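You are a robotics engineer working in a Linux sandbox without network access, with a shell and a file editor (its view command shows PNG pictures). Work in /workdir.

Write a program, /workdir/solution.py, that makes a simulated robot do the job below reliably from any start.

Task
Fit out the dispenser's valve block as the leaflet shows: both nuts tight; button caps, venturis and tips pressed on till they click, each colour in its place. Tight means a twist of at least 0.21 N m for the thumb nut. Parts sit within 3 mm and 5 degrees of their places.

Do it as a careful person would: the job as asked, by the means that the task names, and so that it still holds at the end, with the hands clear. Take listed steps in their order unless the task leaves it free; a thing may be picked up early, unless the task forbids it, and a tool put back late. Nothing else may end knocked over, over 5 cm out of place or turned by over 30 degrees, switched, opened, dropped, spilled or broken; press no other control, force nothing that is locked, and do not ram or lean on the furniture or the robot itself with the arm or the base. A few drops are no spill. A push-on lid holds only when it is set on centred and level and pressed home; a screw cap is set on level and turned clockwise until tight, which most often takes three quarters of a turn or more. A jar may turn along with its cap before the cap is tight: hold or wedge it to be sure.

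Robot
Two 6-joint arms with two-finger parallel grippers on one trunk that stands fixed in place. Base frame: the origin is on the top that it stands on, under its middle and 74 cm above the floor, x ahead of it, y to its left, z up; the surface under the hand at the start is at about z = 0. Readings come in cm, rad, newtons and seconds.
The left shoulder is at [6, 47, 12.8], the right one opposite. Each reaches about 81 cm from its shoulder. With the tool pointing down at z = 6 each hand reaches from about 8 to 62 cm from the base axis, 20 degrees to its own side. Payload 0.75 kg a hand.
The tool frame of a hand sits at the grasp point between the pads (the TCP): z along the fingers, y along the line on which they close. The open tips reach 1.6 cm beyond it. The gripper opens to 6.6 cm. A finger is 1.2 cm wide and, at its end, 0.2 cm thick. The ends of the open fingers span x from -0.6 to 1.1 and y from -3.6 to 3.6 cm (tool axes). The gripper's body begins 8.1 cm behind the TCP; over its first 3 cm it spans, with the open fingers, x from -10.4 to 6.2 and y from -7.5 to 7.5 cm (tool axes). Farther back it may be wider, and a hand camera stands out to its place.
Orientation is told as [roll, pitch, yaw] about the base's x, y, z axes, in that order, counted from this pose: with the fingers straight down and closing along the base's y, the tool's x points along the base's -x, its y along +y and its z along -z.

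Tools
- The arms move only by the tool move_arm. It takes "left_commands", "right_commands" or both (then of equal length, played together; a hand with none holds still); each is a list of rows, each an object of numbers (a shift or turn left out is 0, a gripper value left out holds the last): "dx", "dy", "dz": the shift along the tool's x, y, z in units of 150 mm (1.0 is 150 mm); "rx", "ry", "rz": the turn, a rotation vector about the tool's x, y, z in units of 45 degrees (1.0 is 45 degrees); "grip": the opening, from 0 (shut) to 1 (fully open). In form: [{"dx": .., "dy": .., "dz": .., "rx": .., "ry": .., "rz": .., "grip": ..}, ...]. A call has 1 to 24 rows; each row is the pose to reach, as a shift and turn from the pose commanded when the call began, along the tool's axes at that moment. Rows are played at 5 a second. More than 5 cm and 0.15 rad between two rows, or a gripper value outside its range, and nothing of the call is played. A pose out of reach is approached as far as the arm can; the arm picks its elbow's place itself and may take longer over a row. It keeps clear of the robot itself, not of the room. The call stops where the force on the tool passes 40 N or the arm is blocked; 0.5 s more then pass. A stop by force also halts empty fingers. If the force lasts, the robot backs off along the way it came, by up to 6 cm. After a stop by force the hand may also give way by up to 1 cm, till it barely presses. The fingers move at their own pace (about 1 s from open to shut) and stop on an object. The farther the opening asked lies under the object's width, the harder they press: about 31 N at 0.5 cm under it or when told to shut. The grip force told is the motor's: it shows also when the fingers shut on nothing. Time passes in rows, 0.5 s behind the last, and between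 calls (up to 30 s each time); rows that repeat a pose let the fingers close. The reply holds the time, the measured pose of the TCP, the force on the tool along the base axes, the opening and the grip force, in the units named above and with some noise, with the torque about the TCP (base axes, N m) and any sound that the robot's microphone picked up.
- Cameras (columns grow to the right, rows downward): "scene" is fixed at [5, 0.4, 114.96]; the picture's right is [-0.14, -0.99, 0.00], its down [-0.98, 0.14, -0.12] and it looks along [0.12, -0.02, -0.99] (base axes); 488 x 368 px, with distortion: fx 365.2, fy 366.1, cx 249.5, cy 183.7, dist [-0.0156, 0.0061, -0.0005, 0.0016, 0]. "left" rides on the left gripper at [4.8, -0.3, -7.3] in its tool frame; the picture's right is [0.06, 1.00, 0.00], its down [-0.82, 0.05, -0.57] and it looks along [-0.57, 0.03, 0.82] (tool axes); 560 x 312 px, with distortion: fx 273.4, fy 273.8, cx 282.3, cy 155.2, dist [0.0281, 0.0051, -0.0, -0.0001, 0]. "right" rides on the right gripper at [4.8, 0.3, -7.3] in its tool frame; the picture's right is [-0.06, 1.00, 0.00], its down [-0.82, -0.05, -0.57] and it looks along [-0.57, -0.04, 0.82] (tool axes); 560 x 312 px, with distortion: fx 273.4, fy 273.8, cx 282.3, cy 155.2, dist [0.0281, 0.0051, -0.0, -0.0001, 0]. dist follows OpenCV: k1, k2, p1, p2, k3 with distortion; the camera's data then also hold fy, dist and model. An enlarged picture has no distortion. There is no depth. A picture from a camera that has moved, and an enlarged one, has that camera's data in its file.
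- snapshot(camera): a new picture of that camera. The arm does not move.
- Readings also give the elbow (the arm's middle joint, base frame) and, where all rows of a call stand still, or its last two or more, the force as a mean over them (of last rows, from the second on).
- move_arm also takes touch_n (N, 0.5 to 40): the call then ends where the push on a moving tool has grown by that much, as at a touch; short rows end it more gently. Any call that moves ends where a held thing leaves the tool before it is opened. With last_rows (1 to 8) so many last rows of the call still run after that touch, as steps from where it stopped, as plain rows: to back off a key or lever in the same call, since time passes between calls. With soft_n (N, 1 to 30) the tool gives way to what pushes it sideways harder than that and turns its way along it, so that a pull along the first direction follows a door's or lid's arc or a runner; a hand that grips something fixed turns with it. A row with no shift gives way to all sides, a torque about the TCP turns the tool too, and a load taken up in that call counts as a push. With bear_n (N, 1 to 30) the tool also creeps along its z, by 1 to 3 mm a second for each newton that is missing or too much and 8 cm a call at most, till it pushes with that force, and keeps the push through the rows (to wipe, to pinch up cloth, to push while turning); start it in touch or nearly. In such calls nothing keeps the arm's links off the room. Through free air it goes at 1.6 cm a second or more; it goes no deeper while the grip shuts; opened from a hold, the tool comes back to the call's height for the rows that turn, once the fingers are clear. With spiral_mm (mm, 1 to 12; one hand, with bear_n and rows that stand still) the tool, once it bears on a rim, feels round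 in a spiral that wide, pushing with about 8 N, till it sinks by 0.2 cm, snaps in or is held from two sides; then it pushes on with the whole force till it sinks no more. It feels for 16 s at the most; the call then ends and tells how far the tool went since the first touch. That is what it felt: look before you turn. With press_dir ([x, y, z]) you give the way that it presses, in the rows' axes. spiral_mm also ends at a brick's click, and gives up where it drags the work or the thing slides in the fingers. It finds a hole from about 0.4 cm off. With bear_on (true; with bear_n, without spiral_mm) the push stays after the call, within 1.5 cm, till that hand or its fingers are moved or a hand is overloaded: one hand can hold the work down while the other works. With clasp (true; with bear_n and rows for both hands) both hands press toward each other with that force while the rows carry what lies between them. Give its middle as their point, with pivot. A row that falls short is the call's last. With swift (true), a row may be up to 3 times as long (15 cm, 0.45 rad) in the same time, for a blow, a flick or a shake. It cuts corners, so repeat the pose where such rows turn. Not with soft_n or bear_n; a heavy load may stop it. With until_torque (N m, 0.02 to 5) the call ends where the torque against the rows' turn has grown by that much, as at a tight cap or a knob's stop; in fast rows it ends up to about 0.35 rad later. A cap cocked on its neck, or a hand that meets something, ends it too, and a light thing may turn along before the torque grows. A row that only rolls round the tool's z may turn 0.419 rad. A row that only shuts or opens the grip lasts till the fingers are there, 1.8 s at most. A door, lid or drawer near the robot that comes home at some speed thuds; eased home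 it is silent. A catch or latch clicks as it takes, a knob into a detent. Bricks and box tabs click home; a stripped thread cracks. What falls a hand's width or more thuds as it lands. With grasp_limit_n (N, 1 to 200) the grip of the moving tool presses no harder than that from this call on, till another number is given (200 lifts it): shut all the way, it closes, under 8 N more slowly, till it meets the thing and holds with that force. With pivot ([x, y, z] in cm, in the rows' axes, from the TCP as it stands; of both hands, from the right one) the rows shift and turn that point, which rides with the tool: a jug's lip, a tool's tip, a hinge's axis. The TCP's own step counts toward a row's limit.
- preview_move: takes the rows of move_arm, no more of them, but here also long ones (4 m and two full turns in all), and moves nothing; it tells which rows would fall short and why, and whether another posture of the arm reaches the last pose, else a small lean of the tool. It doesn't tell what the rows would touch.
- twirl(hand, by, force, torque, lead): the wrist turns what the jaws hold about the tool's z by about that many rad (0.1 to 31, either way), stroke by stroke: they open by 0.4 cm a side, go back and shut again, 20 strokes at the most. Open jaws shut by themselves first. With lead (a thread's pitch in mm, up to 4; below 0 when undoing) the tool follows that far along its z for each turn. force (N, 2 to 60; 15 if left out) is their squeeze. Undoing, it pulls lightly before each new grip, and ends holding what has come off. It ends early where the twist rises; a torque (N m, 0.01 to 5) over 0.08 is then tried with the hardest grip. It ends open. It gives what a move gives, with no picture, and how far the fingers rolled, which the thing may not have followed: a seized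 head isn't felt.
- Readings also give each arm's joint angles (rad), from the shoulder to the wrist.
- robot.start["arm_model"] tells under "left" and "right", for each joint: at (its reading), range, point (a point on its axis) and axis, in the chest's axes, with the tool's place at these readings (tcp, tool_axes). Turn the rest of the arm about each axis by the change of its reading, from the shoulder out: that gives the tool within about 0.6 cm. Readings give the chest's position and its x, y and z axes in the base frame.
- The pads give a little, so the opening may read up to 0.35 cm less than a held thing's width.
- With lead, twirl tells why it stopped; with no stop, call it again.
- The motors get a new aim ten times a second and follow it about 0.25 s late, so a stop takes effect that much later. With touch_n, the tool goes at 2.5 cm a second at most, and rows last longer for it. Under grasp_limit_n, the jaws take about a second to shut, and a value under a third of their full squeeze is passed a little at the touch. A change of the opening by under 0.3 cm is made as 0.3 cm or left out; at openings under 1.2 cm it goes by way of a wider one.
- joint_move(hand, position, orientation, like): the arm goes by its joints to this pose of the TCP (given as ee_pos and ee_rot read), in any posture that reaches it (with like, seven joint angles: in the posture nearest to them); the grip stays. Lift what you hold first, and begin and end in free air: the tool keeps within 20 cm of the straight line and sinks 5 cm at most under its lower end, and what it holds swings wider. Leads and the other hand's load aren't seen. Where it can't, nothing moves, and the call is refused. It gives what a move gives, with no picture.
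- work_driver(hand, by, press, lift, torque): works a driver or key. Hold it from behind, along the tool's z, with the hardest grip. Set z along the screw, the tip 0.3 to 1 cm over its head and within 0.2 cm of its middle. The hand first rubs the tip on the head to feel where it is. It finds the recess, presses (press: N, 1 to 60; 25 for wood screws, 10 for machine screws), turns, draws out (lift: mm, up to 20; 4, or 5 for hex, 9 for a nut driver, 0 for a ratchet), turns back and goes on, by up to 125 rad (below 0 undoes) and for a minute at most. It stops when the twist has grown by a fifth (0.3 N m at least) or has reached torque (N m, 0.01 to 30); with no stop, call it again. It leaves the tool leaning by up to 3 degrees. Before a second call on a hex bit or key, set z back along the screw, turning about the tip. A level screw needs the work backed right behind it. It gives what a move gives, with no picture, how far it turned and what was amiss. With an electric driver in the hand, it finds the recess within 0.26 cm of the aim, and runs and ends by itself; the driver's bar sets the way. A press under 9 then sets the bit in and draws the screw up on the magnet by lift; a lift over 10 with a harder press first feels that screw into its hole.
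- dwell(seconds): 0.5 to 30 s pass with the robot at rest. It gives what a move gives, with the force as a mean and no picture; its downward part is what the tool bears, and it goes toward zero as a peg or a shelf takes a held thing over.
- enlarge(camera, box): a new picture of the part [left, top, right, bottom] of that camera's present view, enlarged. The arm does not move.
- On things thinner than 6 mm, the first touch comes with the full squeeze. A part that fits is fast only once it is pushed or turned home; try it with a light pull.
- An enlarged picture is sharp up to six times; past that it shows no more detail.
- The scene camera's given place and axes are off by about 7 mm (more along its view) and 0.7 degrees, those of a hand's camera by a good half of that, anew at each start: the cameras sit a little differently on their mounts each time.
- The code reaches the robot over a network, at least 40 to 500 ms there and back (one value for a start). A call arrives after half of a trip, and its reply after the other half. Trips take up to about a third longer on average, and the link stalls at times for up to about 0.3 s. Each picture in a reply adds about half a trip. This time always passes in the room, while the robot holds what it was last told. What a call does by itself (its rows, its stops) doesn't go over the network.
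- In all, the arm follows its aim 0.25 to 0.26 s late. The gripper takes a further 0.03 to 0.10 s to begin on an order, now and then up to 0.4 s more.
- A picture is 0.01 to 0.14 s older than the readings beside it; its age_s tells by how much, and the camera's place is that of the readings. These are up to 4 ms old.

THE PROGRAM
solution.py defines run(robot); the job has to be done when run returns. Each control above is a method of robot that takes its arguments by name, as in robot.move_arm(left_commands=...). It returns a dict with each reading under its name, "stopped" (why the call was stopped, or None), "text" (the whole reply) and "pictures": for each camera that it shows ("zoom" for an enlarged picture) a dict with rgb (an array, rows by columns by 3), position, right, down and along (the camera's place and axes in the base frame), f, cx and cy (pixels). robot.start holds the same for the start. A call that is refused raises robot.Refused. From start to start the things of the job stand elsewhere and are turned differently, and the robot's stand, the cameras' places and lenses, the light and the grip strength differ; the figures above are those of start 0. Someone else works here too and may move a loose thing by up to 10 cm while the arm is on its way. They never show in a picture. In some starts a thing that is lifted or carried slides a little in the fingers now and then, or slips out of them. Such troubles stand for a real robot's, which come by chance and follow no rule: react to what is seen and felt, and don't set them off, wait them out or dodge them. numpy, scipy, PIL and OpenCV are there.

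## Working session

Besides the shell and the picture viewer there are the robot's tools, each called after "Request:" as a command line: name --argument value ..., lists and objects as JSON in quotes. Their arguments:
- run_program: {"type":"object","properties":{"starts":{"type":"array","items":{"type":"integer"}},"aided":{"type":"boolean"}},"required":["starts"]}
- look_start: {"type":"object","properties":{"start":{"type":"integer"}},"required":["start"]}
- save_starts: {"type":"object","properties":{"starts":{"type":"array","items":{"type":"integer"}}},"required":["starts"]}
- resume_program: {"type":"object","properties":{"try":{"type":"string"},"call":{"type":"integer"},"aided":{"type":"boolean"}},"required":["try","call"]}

Start 0 reads:
time: 0.0
left_ee_pos: [34.39, 7.96, 24.84]
left_ee_rot: [0.014, 0.009, -0.004]
left_contact_force: [-0.8, 1.0, -0.5]
left_moment: [-0.03, -0.03, 0.02]
left_width: 6.6
left_gripper_force: 0.0
left_joint angles: [0.942, 0.515, 0.0, 0.759, 0.0, 1.885, 0.937]
left_elbow: [17.69, 30.9, 36.0]
right_ee_pos: [34.02, -24.27, 27.31]
right_ee_rot: [-0.009, 0.009, 0.005]
right_contact_force: [0.8, 0.1, 0.4]
right_moment: [0.01, 0.04, 0.02]
right_width: 6.6
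right_gripper_force: 0.1
right_joint angles: [0.682, 0.024, 0.0, 1.393, 0.0, 1.74, 0.677]
right_elbow: [11.19, -42.82, 42.7]
chest position: [0.01, 0.0, 12.79]
chest axes: [[1.0, 0.0004, 0.0], [-0.0004, 1.0, 0.0], [0.0, 0.0, 1.0]]
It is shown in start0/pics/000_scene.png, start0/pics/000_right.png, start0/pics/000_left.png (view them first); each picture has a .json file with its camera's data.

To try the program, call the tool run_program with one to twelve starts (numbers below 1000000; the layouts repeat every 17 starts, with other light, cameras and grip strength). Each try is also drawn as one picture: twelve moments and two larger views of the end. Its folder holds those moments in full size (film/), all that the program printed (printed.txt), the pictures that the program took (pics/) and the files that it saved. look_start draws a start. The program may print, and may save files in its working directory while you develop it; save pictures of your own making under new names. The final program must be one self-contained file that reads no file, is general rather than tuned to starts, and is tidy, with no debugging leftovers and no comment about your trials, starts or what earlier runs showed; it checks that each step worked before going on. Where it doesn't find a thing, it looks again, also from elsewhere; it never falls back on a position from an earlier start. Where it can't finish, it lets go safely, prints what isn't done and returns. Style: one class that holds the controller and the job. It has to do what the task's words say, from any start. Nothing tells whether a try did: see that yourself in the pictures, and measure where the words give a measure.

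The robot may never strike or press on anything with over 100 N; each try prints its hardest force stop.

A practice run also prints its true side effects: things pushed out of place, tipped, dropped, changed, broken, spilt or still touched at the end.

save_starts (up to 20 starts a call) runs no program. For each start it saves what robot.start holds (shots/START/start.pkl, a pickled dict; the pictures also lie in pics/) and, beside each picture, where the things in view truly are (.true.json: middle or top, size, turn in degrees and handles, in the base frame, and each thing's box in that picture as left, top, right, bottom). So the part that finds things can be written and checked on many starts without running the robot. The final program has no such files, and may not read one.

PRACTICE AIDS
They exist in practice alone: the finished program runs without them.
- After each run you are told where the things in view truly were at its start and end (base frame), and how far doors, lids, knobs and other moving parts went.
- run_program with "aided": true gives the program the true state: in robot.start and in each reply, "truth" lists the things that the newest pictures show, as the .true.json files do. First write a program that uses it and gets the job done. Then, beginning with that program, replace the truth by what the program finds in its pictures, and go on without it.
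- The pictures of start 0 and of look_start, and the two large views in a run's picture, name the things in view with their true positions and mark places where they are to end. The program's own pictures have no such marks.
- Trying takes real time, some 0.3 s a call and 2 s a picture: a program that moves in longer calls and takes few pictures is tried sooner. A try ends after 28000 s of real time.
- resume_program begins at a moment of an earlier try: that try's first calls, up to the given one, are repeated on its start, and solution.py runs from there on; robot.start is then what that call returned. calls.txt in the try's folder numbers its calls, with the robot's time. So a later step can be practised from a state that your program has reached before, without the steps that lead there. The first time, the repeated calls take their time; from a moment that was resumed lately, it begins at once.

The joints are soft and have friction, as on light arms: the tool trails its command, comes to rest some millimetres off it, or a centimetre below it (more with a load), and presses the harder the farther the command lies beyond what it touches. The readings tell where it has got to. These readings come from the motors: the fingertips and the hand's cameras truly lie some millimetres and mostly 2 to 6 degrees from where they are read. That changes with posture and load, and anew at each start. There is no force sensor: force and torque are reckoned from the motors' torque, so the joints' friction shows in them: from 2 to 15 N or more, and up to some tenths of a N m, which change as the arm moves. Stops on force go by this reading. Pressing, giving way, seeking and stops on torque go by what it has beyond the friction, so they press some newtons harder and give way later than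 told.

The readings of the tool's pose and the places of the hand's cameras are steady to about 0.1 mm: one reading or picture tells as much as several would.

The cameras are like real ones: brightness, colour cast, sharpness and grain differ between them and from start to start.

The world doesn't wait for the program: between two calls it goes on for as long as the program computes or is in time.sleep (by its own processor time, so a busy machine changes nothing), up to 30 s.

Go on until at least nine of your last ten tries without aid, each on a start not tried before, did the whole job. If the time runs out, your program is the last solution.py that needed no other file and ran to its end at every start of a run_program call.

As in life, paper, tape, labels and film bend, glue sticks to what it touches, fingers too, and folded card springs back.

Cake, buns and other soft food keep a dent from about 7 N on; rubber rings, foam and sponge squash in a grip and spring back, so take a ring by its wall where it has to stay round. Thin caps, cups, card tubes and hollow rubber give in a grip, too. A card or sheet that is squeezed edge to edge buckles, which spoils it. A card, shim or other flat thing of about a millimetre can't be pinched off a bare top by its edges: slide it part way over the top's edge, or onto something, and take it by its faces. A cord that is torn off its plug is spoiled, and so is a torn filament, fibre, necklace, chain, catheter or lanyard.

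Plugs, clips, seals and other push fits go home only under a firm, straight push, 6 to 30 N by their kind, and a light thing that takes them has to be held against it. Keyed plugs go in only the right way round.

```bash
cd /workdir && ls -laR . | head -50 && for f in start0/pics/*.json; do echo $f; cat $f; echo; done; nproc; free -g; python3 -c "import cv2, scipy, numpy; print(cv2.__version__, scipy.__version__, numpy.__version__)"; pip list 2>/dev/null
```

```text
.:
total 16
drwxr-xr-x  4 agent agent 4096 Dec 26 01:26 .
drwxr-xr-x 22 root  root  4096 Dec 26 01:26 ..
drwxr-xr-x  2 agent agent 4096 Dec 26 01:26 pics
drwxr-xr-x  3 agent agent 4096 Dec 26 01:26 start0

./pics:
total 8
drwxr-xr-x 2 agent agent 4096 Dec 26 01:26 .
drwxr-xr-x 4 agent agent 4096 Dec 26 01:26 ..

./start0:
total 12
drwxr-xr-x 3 agent agent 4096 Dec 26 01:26 .
drwxr-xr-x 4 agent agent 4096 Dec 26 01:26 ..
drwxr-xr-x 2 agent agent 4096 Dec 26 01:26 pics

./start0/pics:
total 768
drwxr-xr-x 2 agent agent   4096 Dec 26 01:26 .
drwxr-xr-x 3 agent agent   4096 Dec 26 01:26 ..
-rw-r--r-- 1 agent agent    268 Jan  1  1970 000_left.json
-rw-r--r-- 1 agent agent 260714 Jan  1  1970 000_left.png
-rw-r--r-- 1 agent agent    273 Jan  1  1970 000_right.json
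-rw-r--r-- 1 agent agent 239953 Jan  1  1970 000_right.png
-rw-r--r-- 1 agent agent    272 Jan  1  1970 000_scene.json
-rw-r--r-- 1 agent agent 258551 Jan  1  1970 000_scene.png
start0/pics/000_left.json
{"position": [29.68, 7.52, 32.23], "right": [-0.0571, 0.9983, 0.0129], "down": [0.822, 0.0397, 0.5682], "along": [0.5667, 0.043, -0.8228], "f": 273.4, "cx": 282.3, "cy": 155.2, "fy": 273.8, "dist": [0.0281, 0.0051, -0.0, -0.0001, 0], "model": "radial", "age_s": 0.116}
start0/pics/000_right.json
{"position": [29.26, -24.05, 34.64], "right": [0.0538, 0.9985, -0.0112], "down": [0.8224, -0.038, 0.5677], "along": [0.5665, -0.0398, -0.8232], "f": 273.4, "cx": 282.3, "cy": 155.2, "fy": 273.8, "dist": [0.0281, 0.0051, -0.0, -0.0001, 0], "model": "radial", "age_s": 0.124}
start0/pics/000_scene.json
{"position": [5.0, 0.4, 114.96], "right": [-0.1402, -0.9901, 0.0], "down": [-0.9826, 0.1391, -0.1234], "along": [0.1222, -0.0173, -0.9924], "f": 365.2, "cx": 249.5, "cy": 183.7, "fy": 366.1, "dist": [-0.0156, 0.0061, -0.0005, 0.0016, 0], "model": "radial", "age_s": 0.098}
2
               total        used        free      shared  buff/cache   available
Mem:               3           0           3           0           0           3
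Swap:              0           0           0
4.12.0 1.16.1 2.3.5
```

View /workdir/start0/pics/000_scene.png

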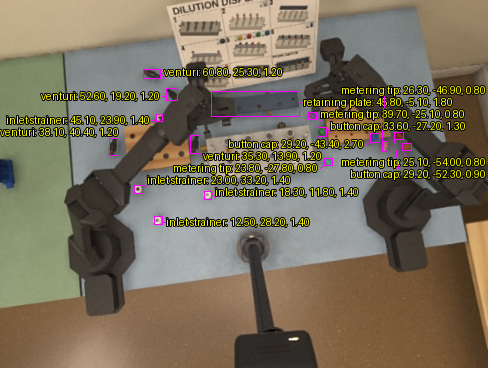

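View /workdir/start0/pics/000_right.png

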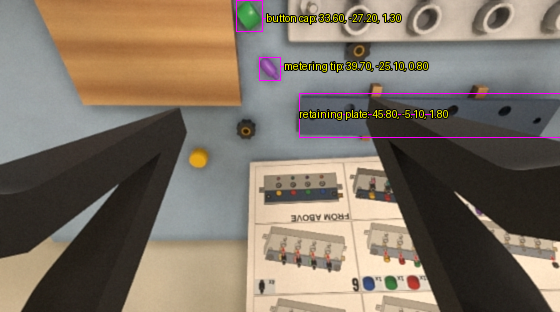

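View /workdir/start0/pics/000_left.png

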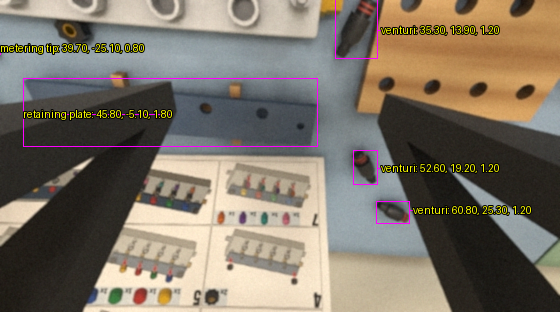

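Request:
save_starts --starts '[0,1,2,3,4,5,6,7,8,9,10,11,12,13,14,15,16]'

```text
shots/0: start.pkl, pics/000_scene.true.json, pics/000_right.true.json, pics/000_left.true.json
shots/1: start.pkl, pics/000_scene.true.json, pics/000_right.true.json, pics/000_left.true.json
shots/2: start.pkl, pics/000_scene.true.json, pics/000_right.true.json, pics/000_left.true.json
shots/3: start.pkl, pics/000_scene.true.json, pics/000_right.true.json, pics/000_left.true.json
shots/4: start.pkl, pics/000_scene.true.json, pics/000_right.true.json, pics/000_left.true.json
shots/5: start.pkl, pics/000_scene.true.json, pics/000_right.true.json, pics/000_left.true.json
shots/6: start.pkl, pics/000_scene.true.json, pics/000_right.true.json, pics/000_left.true.json
shots/7: start.pkl, pics/000_scene.true.json, pics/000_right.true.json, pics/000_left.true.json
shots/8: start.pkl, pics/000_scene.true.json, pics/000_right.true.json, pics/000_left.true.json
shots/9: start.pkl, pics/000_scene.true.json, pics/000_right.true.json, pics/000_left.true.json
shots/10: start.pkl, pics/000_scene.true.json, pics/000_right.true.json, pics/000_left.true.json
shots/11: start.pkl, pics/000_scene.true.json, pics/000_right.true.json, pics/000_left.true.json
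shots/12: start.pkl, pics/000_scene.true.json, pics/000_right.true.json, pics/000_left.true.json
shots/13: start.pkl, pics/000_scene.true.json, pics/000_right.true.json, pics/000_left.true.json
shots/14: start.pkl, pics/000_scene.true.json, pics/000_right.true.json, pics/000_left.true.json
shots/15: start.pkl, pics/000_scene.true.json, pics/000_right.true.json, pics/000_left.true.json
shots/16: start.pkl, pics/000_scene.true.json, pics/000_right.true.json, pics/000_left.true.json
```

Request:
look_start --start 1

```text
time: 0.0
left_ee_pos: [32.28, 14.16, 24.89]
left_ee_rot: [0.012, 0.009, -0.005]
left_contact_force: [-0.3, -0.4, -0.4]
left_moment: [0.0, 0.02, 0.04]
left_width: 6.59
left_gripper_force: 0.1
left_joint angles: [0.895, 0.232, 0.0, 1.197, 0.0, 1.728, 0.89]
left_elbow: [13.91, 37.1, 40.59]
right_ee_pos: [33.87, -9.87, 26.91]
right_ee_rot: [-0.012, 0.011, 0.005]
right_contact_force: [0.8, 0.3, 0.0]
right_moment: [0.03, -0.03, 0.0]
right_width: 6.59
right_gripper_force: 0.0
right_joint angles: [0.927, 0.447, 0.0, 0.799, 0.002, 1.913, 0.92]
right_elbow: [17.01, -32.3, 37.28]
chest position: [-0.0, -0.01, 12.8]
chest axes: [[1.0, 0.0004, 0.0], [-0.0004, 1.0, 0.0], [0.0, 0.0, 1.0]]
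pictures: runs/002_start1/pics/000_scene.png, runs/002_start1/pics/000_right.png, runs/002_start1/pics/000_left.png
```

```bash
cd /workdir && ls shots/0 shots/0/pics && cat shots/0/pics/000_scene.true.json | head -c 9000; python3 -c "
import pickle
s=pickle.load(open('shots/0/start.pkl','rb'))
for k,v in s.items():
    if k!='pictures': print(k, v)
for k,v in s['pictures'].items(): print(k, {a:(b if a!='rgb' else b.shape) for a,b in v.items()})
"
```

```text
shots/0:
pics
start.pkl

shots/0/pics:
000_left.json
000_left.png
000_left.true.json
000_right.json
000_right.png
000_right.true.json
000_scene.json
000_scene.png
000_scene.true.json
{"time_s": 0.0, "things": [{"name": "inlet strainer", "centre": [12.5, 28.2, 1.4], "size": [2.3, 2.2, 2.7], "yaw": -7.0, "tilt": 0, "foot_top_z": [0.0, 2.7], "box": [154, 216, 162, 224]}, {"name": "inlet strainer", "centre": [45.1, 23.9, 1.4], "size": [2.3, 2.2, 2.7], "yaw": -120.0, "tilt": 0, "foot_top_z": [0.0, 2.7], "box": [156, 114, 162, 121]}, {"name": "inlet strainer", "centre": [18.3, 11.8, 1.4], "size": [2.3, 2.2, 2.7], "yaw": -115.0, "tilt": 0, "foot_top_z": [0.0, 2.7], "box": [204, 191, 211, 199]}, {"name": "inlet strainer", "centre": [23.0, 33.2, 1.4], "size": [2.3, 2.2, 2.7], "yaw": 42.0, "tilt": 0, "foot_top_z": [0.0, 2.7], "box": [134, 185, 143, 193]}, {"name": "retaining plate", "centre": [45.8, -5.1, 1.8], "size": [32.4, 5.4, 0.8], "yaw": -91.0, "tilt": 0, "foot_top_z": [1.4, 2.2], "box": [211, 91, 299, 116]}, {"name": "venturi", "centre": [38.1, 40.4, 1.2], "size": [2.3, 2.3, 5.6], "yaw": 161.0, "tilt": 90, "foot_top_z": [0.0, 2.3], "box": [109, 138, 117, 155]}, {"name": "metering tip", "centre": [25.1, -54.0, 0.8], "size": [1.5, 1.5, 3.0], "yaw": -155.0, "tilt": 90, "foot_top_z": [0.0, 1.6], "box": [402, 143, 411, 150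]}, {"name": "button cap", "centre": [29.2, -43.4, 2.7], "size": [2.6, 2.6, 1.8], "yaw": 95.0, "tilt": 0, "foot_top_z": [1.8, 3.6], "box": [370, 133, 379, 142]}, {"name": "venturi", "centre": [35.3, 13.9, 1.2], "size": [2.3, 2.3, 5.6], "yaw": 70.0, "tilt": 90, "foot_top_z": [-0.5, 2.8], "box": [190, 135, 199, 153]}, {"name": "metering tip", "centre": [39.7, -25.1, 0.8], "size": [1.5, 1.5, 3.0], "yaw": -40.0, "tilt": 90, "foot_top_z": [0.0, 1.5], "box": [308, 112, 316, 119]}, {"name": "button cap", "centre": [33.6, -27.2, 1.3], "size": [2.6, 2.6, 1.8], "yaw": 36.0, "tilt": 89, "foot_top_z": [-0.5, 3.1], "box": [317, 127, 326, 136]}, {"name": "venturi", "centre": [52.6, 19.2, 1.2], "size": [2.3, 2.3, 5.6], "yaw": -79.0, "tilt": 90, "foot_top_z": [0.0, 2.3], "box": [166, 88, 177, 100]}, {"name": "metering tip", "centre": [23.8, -27.8, 0.8], "size": [1.5, 1.5, 3.0], "yaw": -49.0, "tilt": 90, "foot_top_z": [0.0, 1.5], "box": [324, 158, 332, 165]}, {"name": "button cap", "centre": [29.2, -52.3, 0.9], "size": [2.6, 2.6, 1.8], "yaw": 156.0, "tilt": 0, "foot_top_z": [0.0, 1.8], "box": [394, 132, 403, 139]}, {"name": "venturi", "centre": [60.8, 25.3, 1.2], "size": [2.3, 2.3, 5.6], "yaw": 63.0, "tilt": 90, "foot_top_z": [0.0, 2.3], "box": [143, 69, 160, 78]}, {"name": "metering tip", "centre": [26.3, -46.9, 0.8], "size": [1.5, 1.5, 3.0], "yaw": -122.0, "tilt": 90, "foot_top_z": [0.0, 1.5], "box": [382, 141, 387, 151]}]}stopped None
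text time: 0.0
left_ee_pos: [34.39, 7.96, 24.84]
left_ee_rot: [0.014, 0.009, -0.004]
left_contact_force: [-0.8, 1.0, -0.5]
left_moment: [-0.03, -0.03, 0.02]
left_width: 6.6
left_gripper_force: 0.0
left_joint angles: [0.942, 0.515, 0.0, 0.759, 0.0, 1.885, 0.937]
left_elbow: [17.69, 30.9, 36.0]
right_ee_pos: [34.02, -24.27, 27.31]
right_ee_rot: [-0.009, 0.009, 0.005]
right_contact_force: [0.8, 0.1, 0.4]
right_moment: [0.01, 0.04, 0.02]
right_width: 6.6
right_gripper_force: 0.1
right_joint angles: [0.682, 0.024, 0.0, 1.393, 0.0, 1.74, 0.677]
right_elbow: [11.19, -42.82, 42.7]
chest position: [0.01, 0.0, 12.79]
chest axes: [[1.0, 0.0004, 0.0], [-0.0004, 1.0, 0.0], [0.0, 0.0, 1.0]]
time 0.0
left_ee_pos [34.39, 7.96, 24.84]
left_ee_rot [0.014, 0.009, -0.004]
left_contact_force [-0.8, 1.0, -0.5]
left_moment [-0.03, -0.03, 0.02]
left_width 6.6
left_gripper_force 0.0
left_joint angles [0.942, 0.515, 0.0, 0.759, 0.0, 1.885, 0.937]
left_elbow [17.69, 30.9, 36.0]
right_ee_pos [34.02, -24.27, 27.31]
right_ee_rot [-0.009, 0.009, 0.005]
right_contact_force [0.8, 0.1, 0.4]
right_moment [0.01, 0.04, 0.02]
right_width 6.6
right_gripper_force 0.1
right_joint angles [0.682, 0.024, 0.0, 1.393, 0.0, 1.74, 0.677]
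right_elbow [11.19, -42.82, 42.7]
chest position [0.01, 0.0, 12.79]
chest axes [[1.0, 0.0004, 0.0], [-0.0004, 1.0, 0.0], [0.0, 0.0, 1.0]]
arm_model {'left': {'at': [0.94248, 0.51417, 0.0, 0.75852, -0.00035, 1.88565, 0.93742], 'range': [[-3.05433, 3.05433], [-1.81514, 1.22173], [0.0, 0.0], [0.03491, 3.10669], [-3.05433, 3.05433], [-1.8326, 2.19911], [-3.05433, 3.05433]], 'point': [[6.0, 47.0, -4.8], [6.0, 47.0, 0.0], [6.0, 47.0, 0.0], [17.72, 30.87, 23.2], [28.96, 15.4, 29.07], [34.57, 7.67, 32.01], [34.48, 7.81, 21.53]], 'axis': [[0.0, 0.0, -1.0], [0.809, 0.5878, 0.0], [0.0, 0.0, 0.0], [0.809, 0.5878, 0.0], [-0.5618, 0.7733, -0.2937], [0.809, 0.5879, 0.0004], [0.0095, -0.0138, 0.9999]], 'slides': [False, False, False, False, False, False, False], 'tcp': [34.39, 7.94, 12.04], 'tool_axes': [[-1.0, 0.0041, 0.0088], [0.0042, 0.9999, 0.0137], [-0.0087, 0.0138, -0.9999]]}, 'right': {'at': [0.68207, 0.02374, 0.0, 1.3919, -0.0007, 1.73957, 0.67684], 'range': [[-3.05433, 3.05433], [-1.81514, 1.22173], [0.0, 0.0], [0.03491, 3.10669], [-3.05433, 3.05433], [-1.8326, 2.19911], [-3.05433, 3.05433]], 'point': [[6.0, -47.0, -4.8], [6.0, -47.0, 0.0], [6.0, -47.0, 0.0], [11.17, -42.8, 29.85], [26.51, -30.34, 32.95], [34.18, -24.12, 34.49], [34.08, -24.21, 24.02]], 'axis': [[0.0, 0.0, 1.0], [-0.6304, 0.7763, 0.0], [0.0, 0.0, 0.0], [-0.6304, 0.7763, 0.0], [0.7669, 0.6228, 0.1546], [-0.6303, 0.7764, -0.0008], [-0.01, -0.0091, -0.9999]], 'slides': [False, False, False, False, False, False, False], 'tcp': [33.99, -24.3, 14.52], 'tool_axes': [[-0.9999, -0.0042, 0.0092], [-0.0043, 1.0, -0.009], [-0.0092, -0.0091, -0.9999]]}}
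scene {'position': array([  5.  ,   0.4 , 114.96]), 'right': array([-0.1402, -0.9901,  0.    ]), 'down': array([-0.9826,  0.1391, -0.1234]), 'along': array([ 0.1222, -0.0173, -0.9924]), 'f': 365.2, 'cx': 249.5, 'cy': 183.7, 'fy': 366.1, 'dist': array([-0.0156,  0.0061, -0.0005,  0.0016,  0.    ]), 'model': 'radial', 'age_s': 0.098, 'rgb': (368, 488, 3)}
right {'position': array([ 29.26, -24.05,  34.64]), 'right': array([ 0.0538,  0.9985, -0.0112]), 'down': array([ 0.8224, -0.038 ,  0.5677]), 'along': array([ 0.5665, -0.0398, -0.8232]), 'f': 273.4, 'cx': 282.3, 'cy': 155.2, 'fy': 273.8, 'dist': array([ 0.0281,  0.0051, -0.    , -0.0001,  0.    ]), 'model': 'radial', 'age_s': 0.124, 'rgb': (312, 560, 3)}
left {'position': array([29.68,  7.52, 32.23]), 'right': array([-0.0571,  0.9983,  0.0129]), 'down': array([0.822 , 0.0397, 0.5682]), 'along': array([ 0.5667,  0.043 , -0.8228]), 'f': 273.4, 'cx': 282.3, 'cy': 155.2, 'fy': 273.8, 'dist': array([ 0.0281,  0.0051, -0.    , -0.0001,  0.    ]), 'model': 'radial', 'age_s': 0.116, 'rgb': (312, 560, 3)}
```

View /workdir/runs/002_start1/pics/000_scene.png

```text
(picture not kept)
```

```bash
cd /workdir && mkdir -p tmp && cat > tmp/mont.py <<'E'
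import pickle, numpy as np, cv2
ims=[]
for i in range(17):
    s=pickle.load(open(f'shots/{i}/start.pkl','rb'))
    p=s['pictures']['scene']
    print(i,p['position'],p['along'],p['rgb'].shape,p['f'], s['left_ee_pos'], s['right_ee_pos'], s['chest position'], s['arm_model']['left']['point'][1], s['pictures']['left']['rgb'].shape, s['pictures']['left']['f'], s['pictures']['right']['f'])
    im=cv2.resize(p['rgb'],(488*2,368*2),interpolation=cv2.INTER_CUBIC)
    cv2.putText(im,str(i),(10,40),0,1.3,(255,0,0),2)
    ims.append(im)
while len(ims)%4: ims.append(ims[0]*0)
for k in range(0,len(ims),4):
    m=np.vstack([np.hstack(ims[k:k+2]),np.hstack(ims[k+2:k+4])])
    cv2.imwrite(f'tmp/m{k//4}.png',m[...,::-1])
E
python3 tmp/mont.py
```

```text
0 [  5.     0.4  114.96] [ 0.1222 -0.0173 -0.9924] (368, 488, 3) 365.2 [34.39, 7.96, 24.84] [34.02, -24.27, 27.31] [0.01, 0.0, 12.79] [6.0, 47.0, 0.0] (312, 560, 3) 273.4 273.4
1 [-33.1  -60.17  76.62] [ 0.5593  0.555  -0.6158] (368, 488, 3) 370.3 [32.28, 14.16, 24.89] [33.87, -9.87, 26.91] [-0.0, -0.01, 12.8] [6.0, 47.0, 0.0] (312, 560, 3) 273.4 273.4
2 [  8.    -1.48 113.11] [ 0.1772  0.0155 -0.9841] (368, 488, 3) 438.9 [32.38, 14.03, 24.92] [25.5, -13.44, 29.96] [-0.0, -0.02, 12.8] [6.0, 47.0, 0.0] (312, 560, 3) 273.4 273.4
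3 [ -9.05 -94.25  40.51] [ 0.433   0.8292 -0.3536] (368, 488, 3) 449.3 [28.63, 3.87, 24.87] [37.46, -28.11, 24.99] [0.01, 0.0, 12.79] [6.0, 47.0, 0.0] (312, 560, 3) 273.4 273.4
4 [ -2.45 -97.49  54.82] [ 0.3595  0.8061 -0.4701] (368, 488, 3) 451.1 [28.36, 5.04, 28.22] [31.97, -26.93, 29.66] [-0.02, -0.02, 12.8] [6.0, 47.0, 0.0] (312, 560, 3) 273.4 273.4
5 [-11.67 -84.19 111.06] [ 0.3398  0.6115 -0.7146] (368, 488, 3) 488.0 [30.65, 17.59, 24.93] [33.74, -10.31, 24.83] [-0.0, -0.0, 12.81] [6.0, 47.0, 0.0] (312, 560, 3) 273.4 273.4
6 [  0.96   3.41 114.81] [ 0.1551 -0.0387 -0.9871] (368, 488, 3) 394.9 [31.01, 16.86, 24.98] [31.41, -16.07, 24.97] [-0.0, 0.0, 12.82] [6.0, 47.0, 0.0] (312, 560, 3) 273.4 273.4
7 [  6.19   5.16 120.09] [ 0.2166  0.0744 -0.9734] (368, 488, 3) 377.8 [31.55, 15.86, 24.92] [32.87, -12.67, 24.92] [0.01, 0.02, 12.81] [6.0, 47.0, 0.0] (312, 560, 3) 273.4 273.4
8 [-17.64 -26.42 150.82] [ 0.2679  0.2031 -0.9418] (368, 488, 3) 462.3 [32.36, 14.19, 27.47] [34.21, -8.5, 24.83] [0.02, -0.0, 12.79] [6.0, 47.0, 0.0] (312, 560, 3) 273.4 273.4
9 [-31.91  60.03  71.72] [ 0.5281 -0.6062 -0.5947] (368, 488, 3) 459.7 [34.83, 5.48, 24.84] [27.92, -21.7, 30.77] [0.0, -0.0, 12.8] [6.0, 47.0, 0.0] (312, 560, 3) 273.4 273.4
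10 [-13.41  12.48 146.95] [ 0.2675 -0.0762 -0.9605] (368, 488, 3) 493.4 [32.24, 14.34, 24.96] [26.55, -11.22, 29.83] [-0.01, 0.01, 12.79] [6.0, 47.0, 0.0] (312, 560, 3) 273.4 273.4
11 [  0.53  20.54 107.81] [ 0.193  -0.2159 -0.9571] (368, 488, 3) 372.2 [34.75, 6.17, 24.84] [36.4, -25.08, 24.96] [0.01, -0.01, 12.79] [6.0, 47.0, 0.0] (312, 560, 3) 273.4 273.4
12 [  2.32  22.48 116.1 ] [ 0.236  -0.1797 -0.955 ] (368, 488, 3) 344.9 [33.01, 12.38, 24.87] [29.58, -19.39, 29.78] [0.01, -0.01, 12.8] [6.0, 47.0, 0.0] (312, 560, 3) 273.4 273.4
13 [ -6.4   21.43 144.52] [ 0.1775 -0.172  -0.969 ] (368, 488, 3) 476.2 [34.81, 5.72, 24.8] [29.95, -29.17, 30.11] [-0.01, 0.02, 12.8] [6.0, 47.0, 0.0] (312, 560, 3) 273.4 273.4
14 [ -3.75  10.21 109.15] [ 0.3252 -0.0981 -0.9405] (368, 488, 3) 369.1 [27.24, 9.5, 28.45] [37.24, -27.15, 24.97] [0.0, -0.0, 12.78] [6.0, 47.0, 0.0] (312, 560, 3) 273.4 273.4
15 [  1.13  23.57 117.39] [ 0.2308 -0.1355 -0.9635] (368, 488, 3) 371.2 [32.51, 13.72, 24.92] [32.78, -13.01, 24.92] [-0.0, 0.01, 12.8] [6.0, 47.0, 0.0] (312, 560, 3) 273.4 273.4
16 [  3.39  -0.76 118.56] [ 0.2173  0.0251 -0.9758] (368, 488, 3) 409.1 [27.34, 9.08, 28.72] [33.05, -12.3, 24.9] [-0.0, 0.0, 12.8] [6.0, 47.0, 0.0] (312, 560, 3) 273.4 273.4
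```

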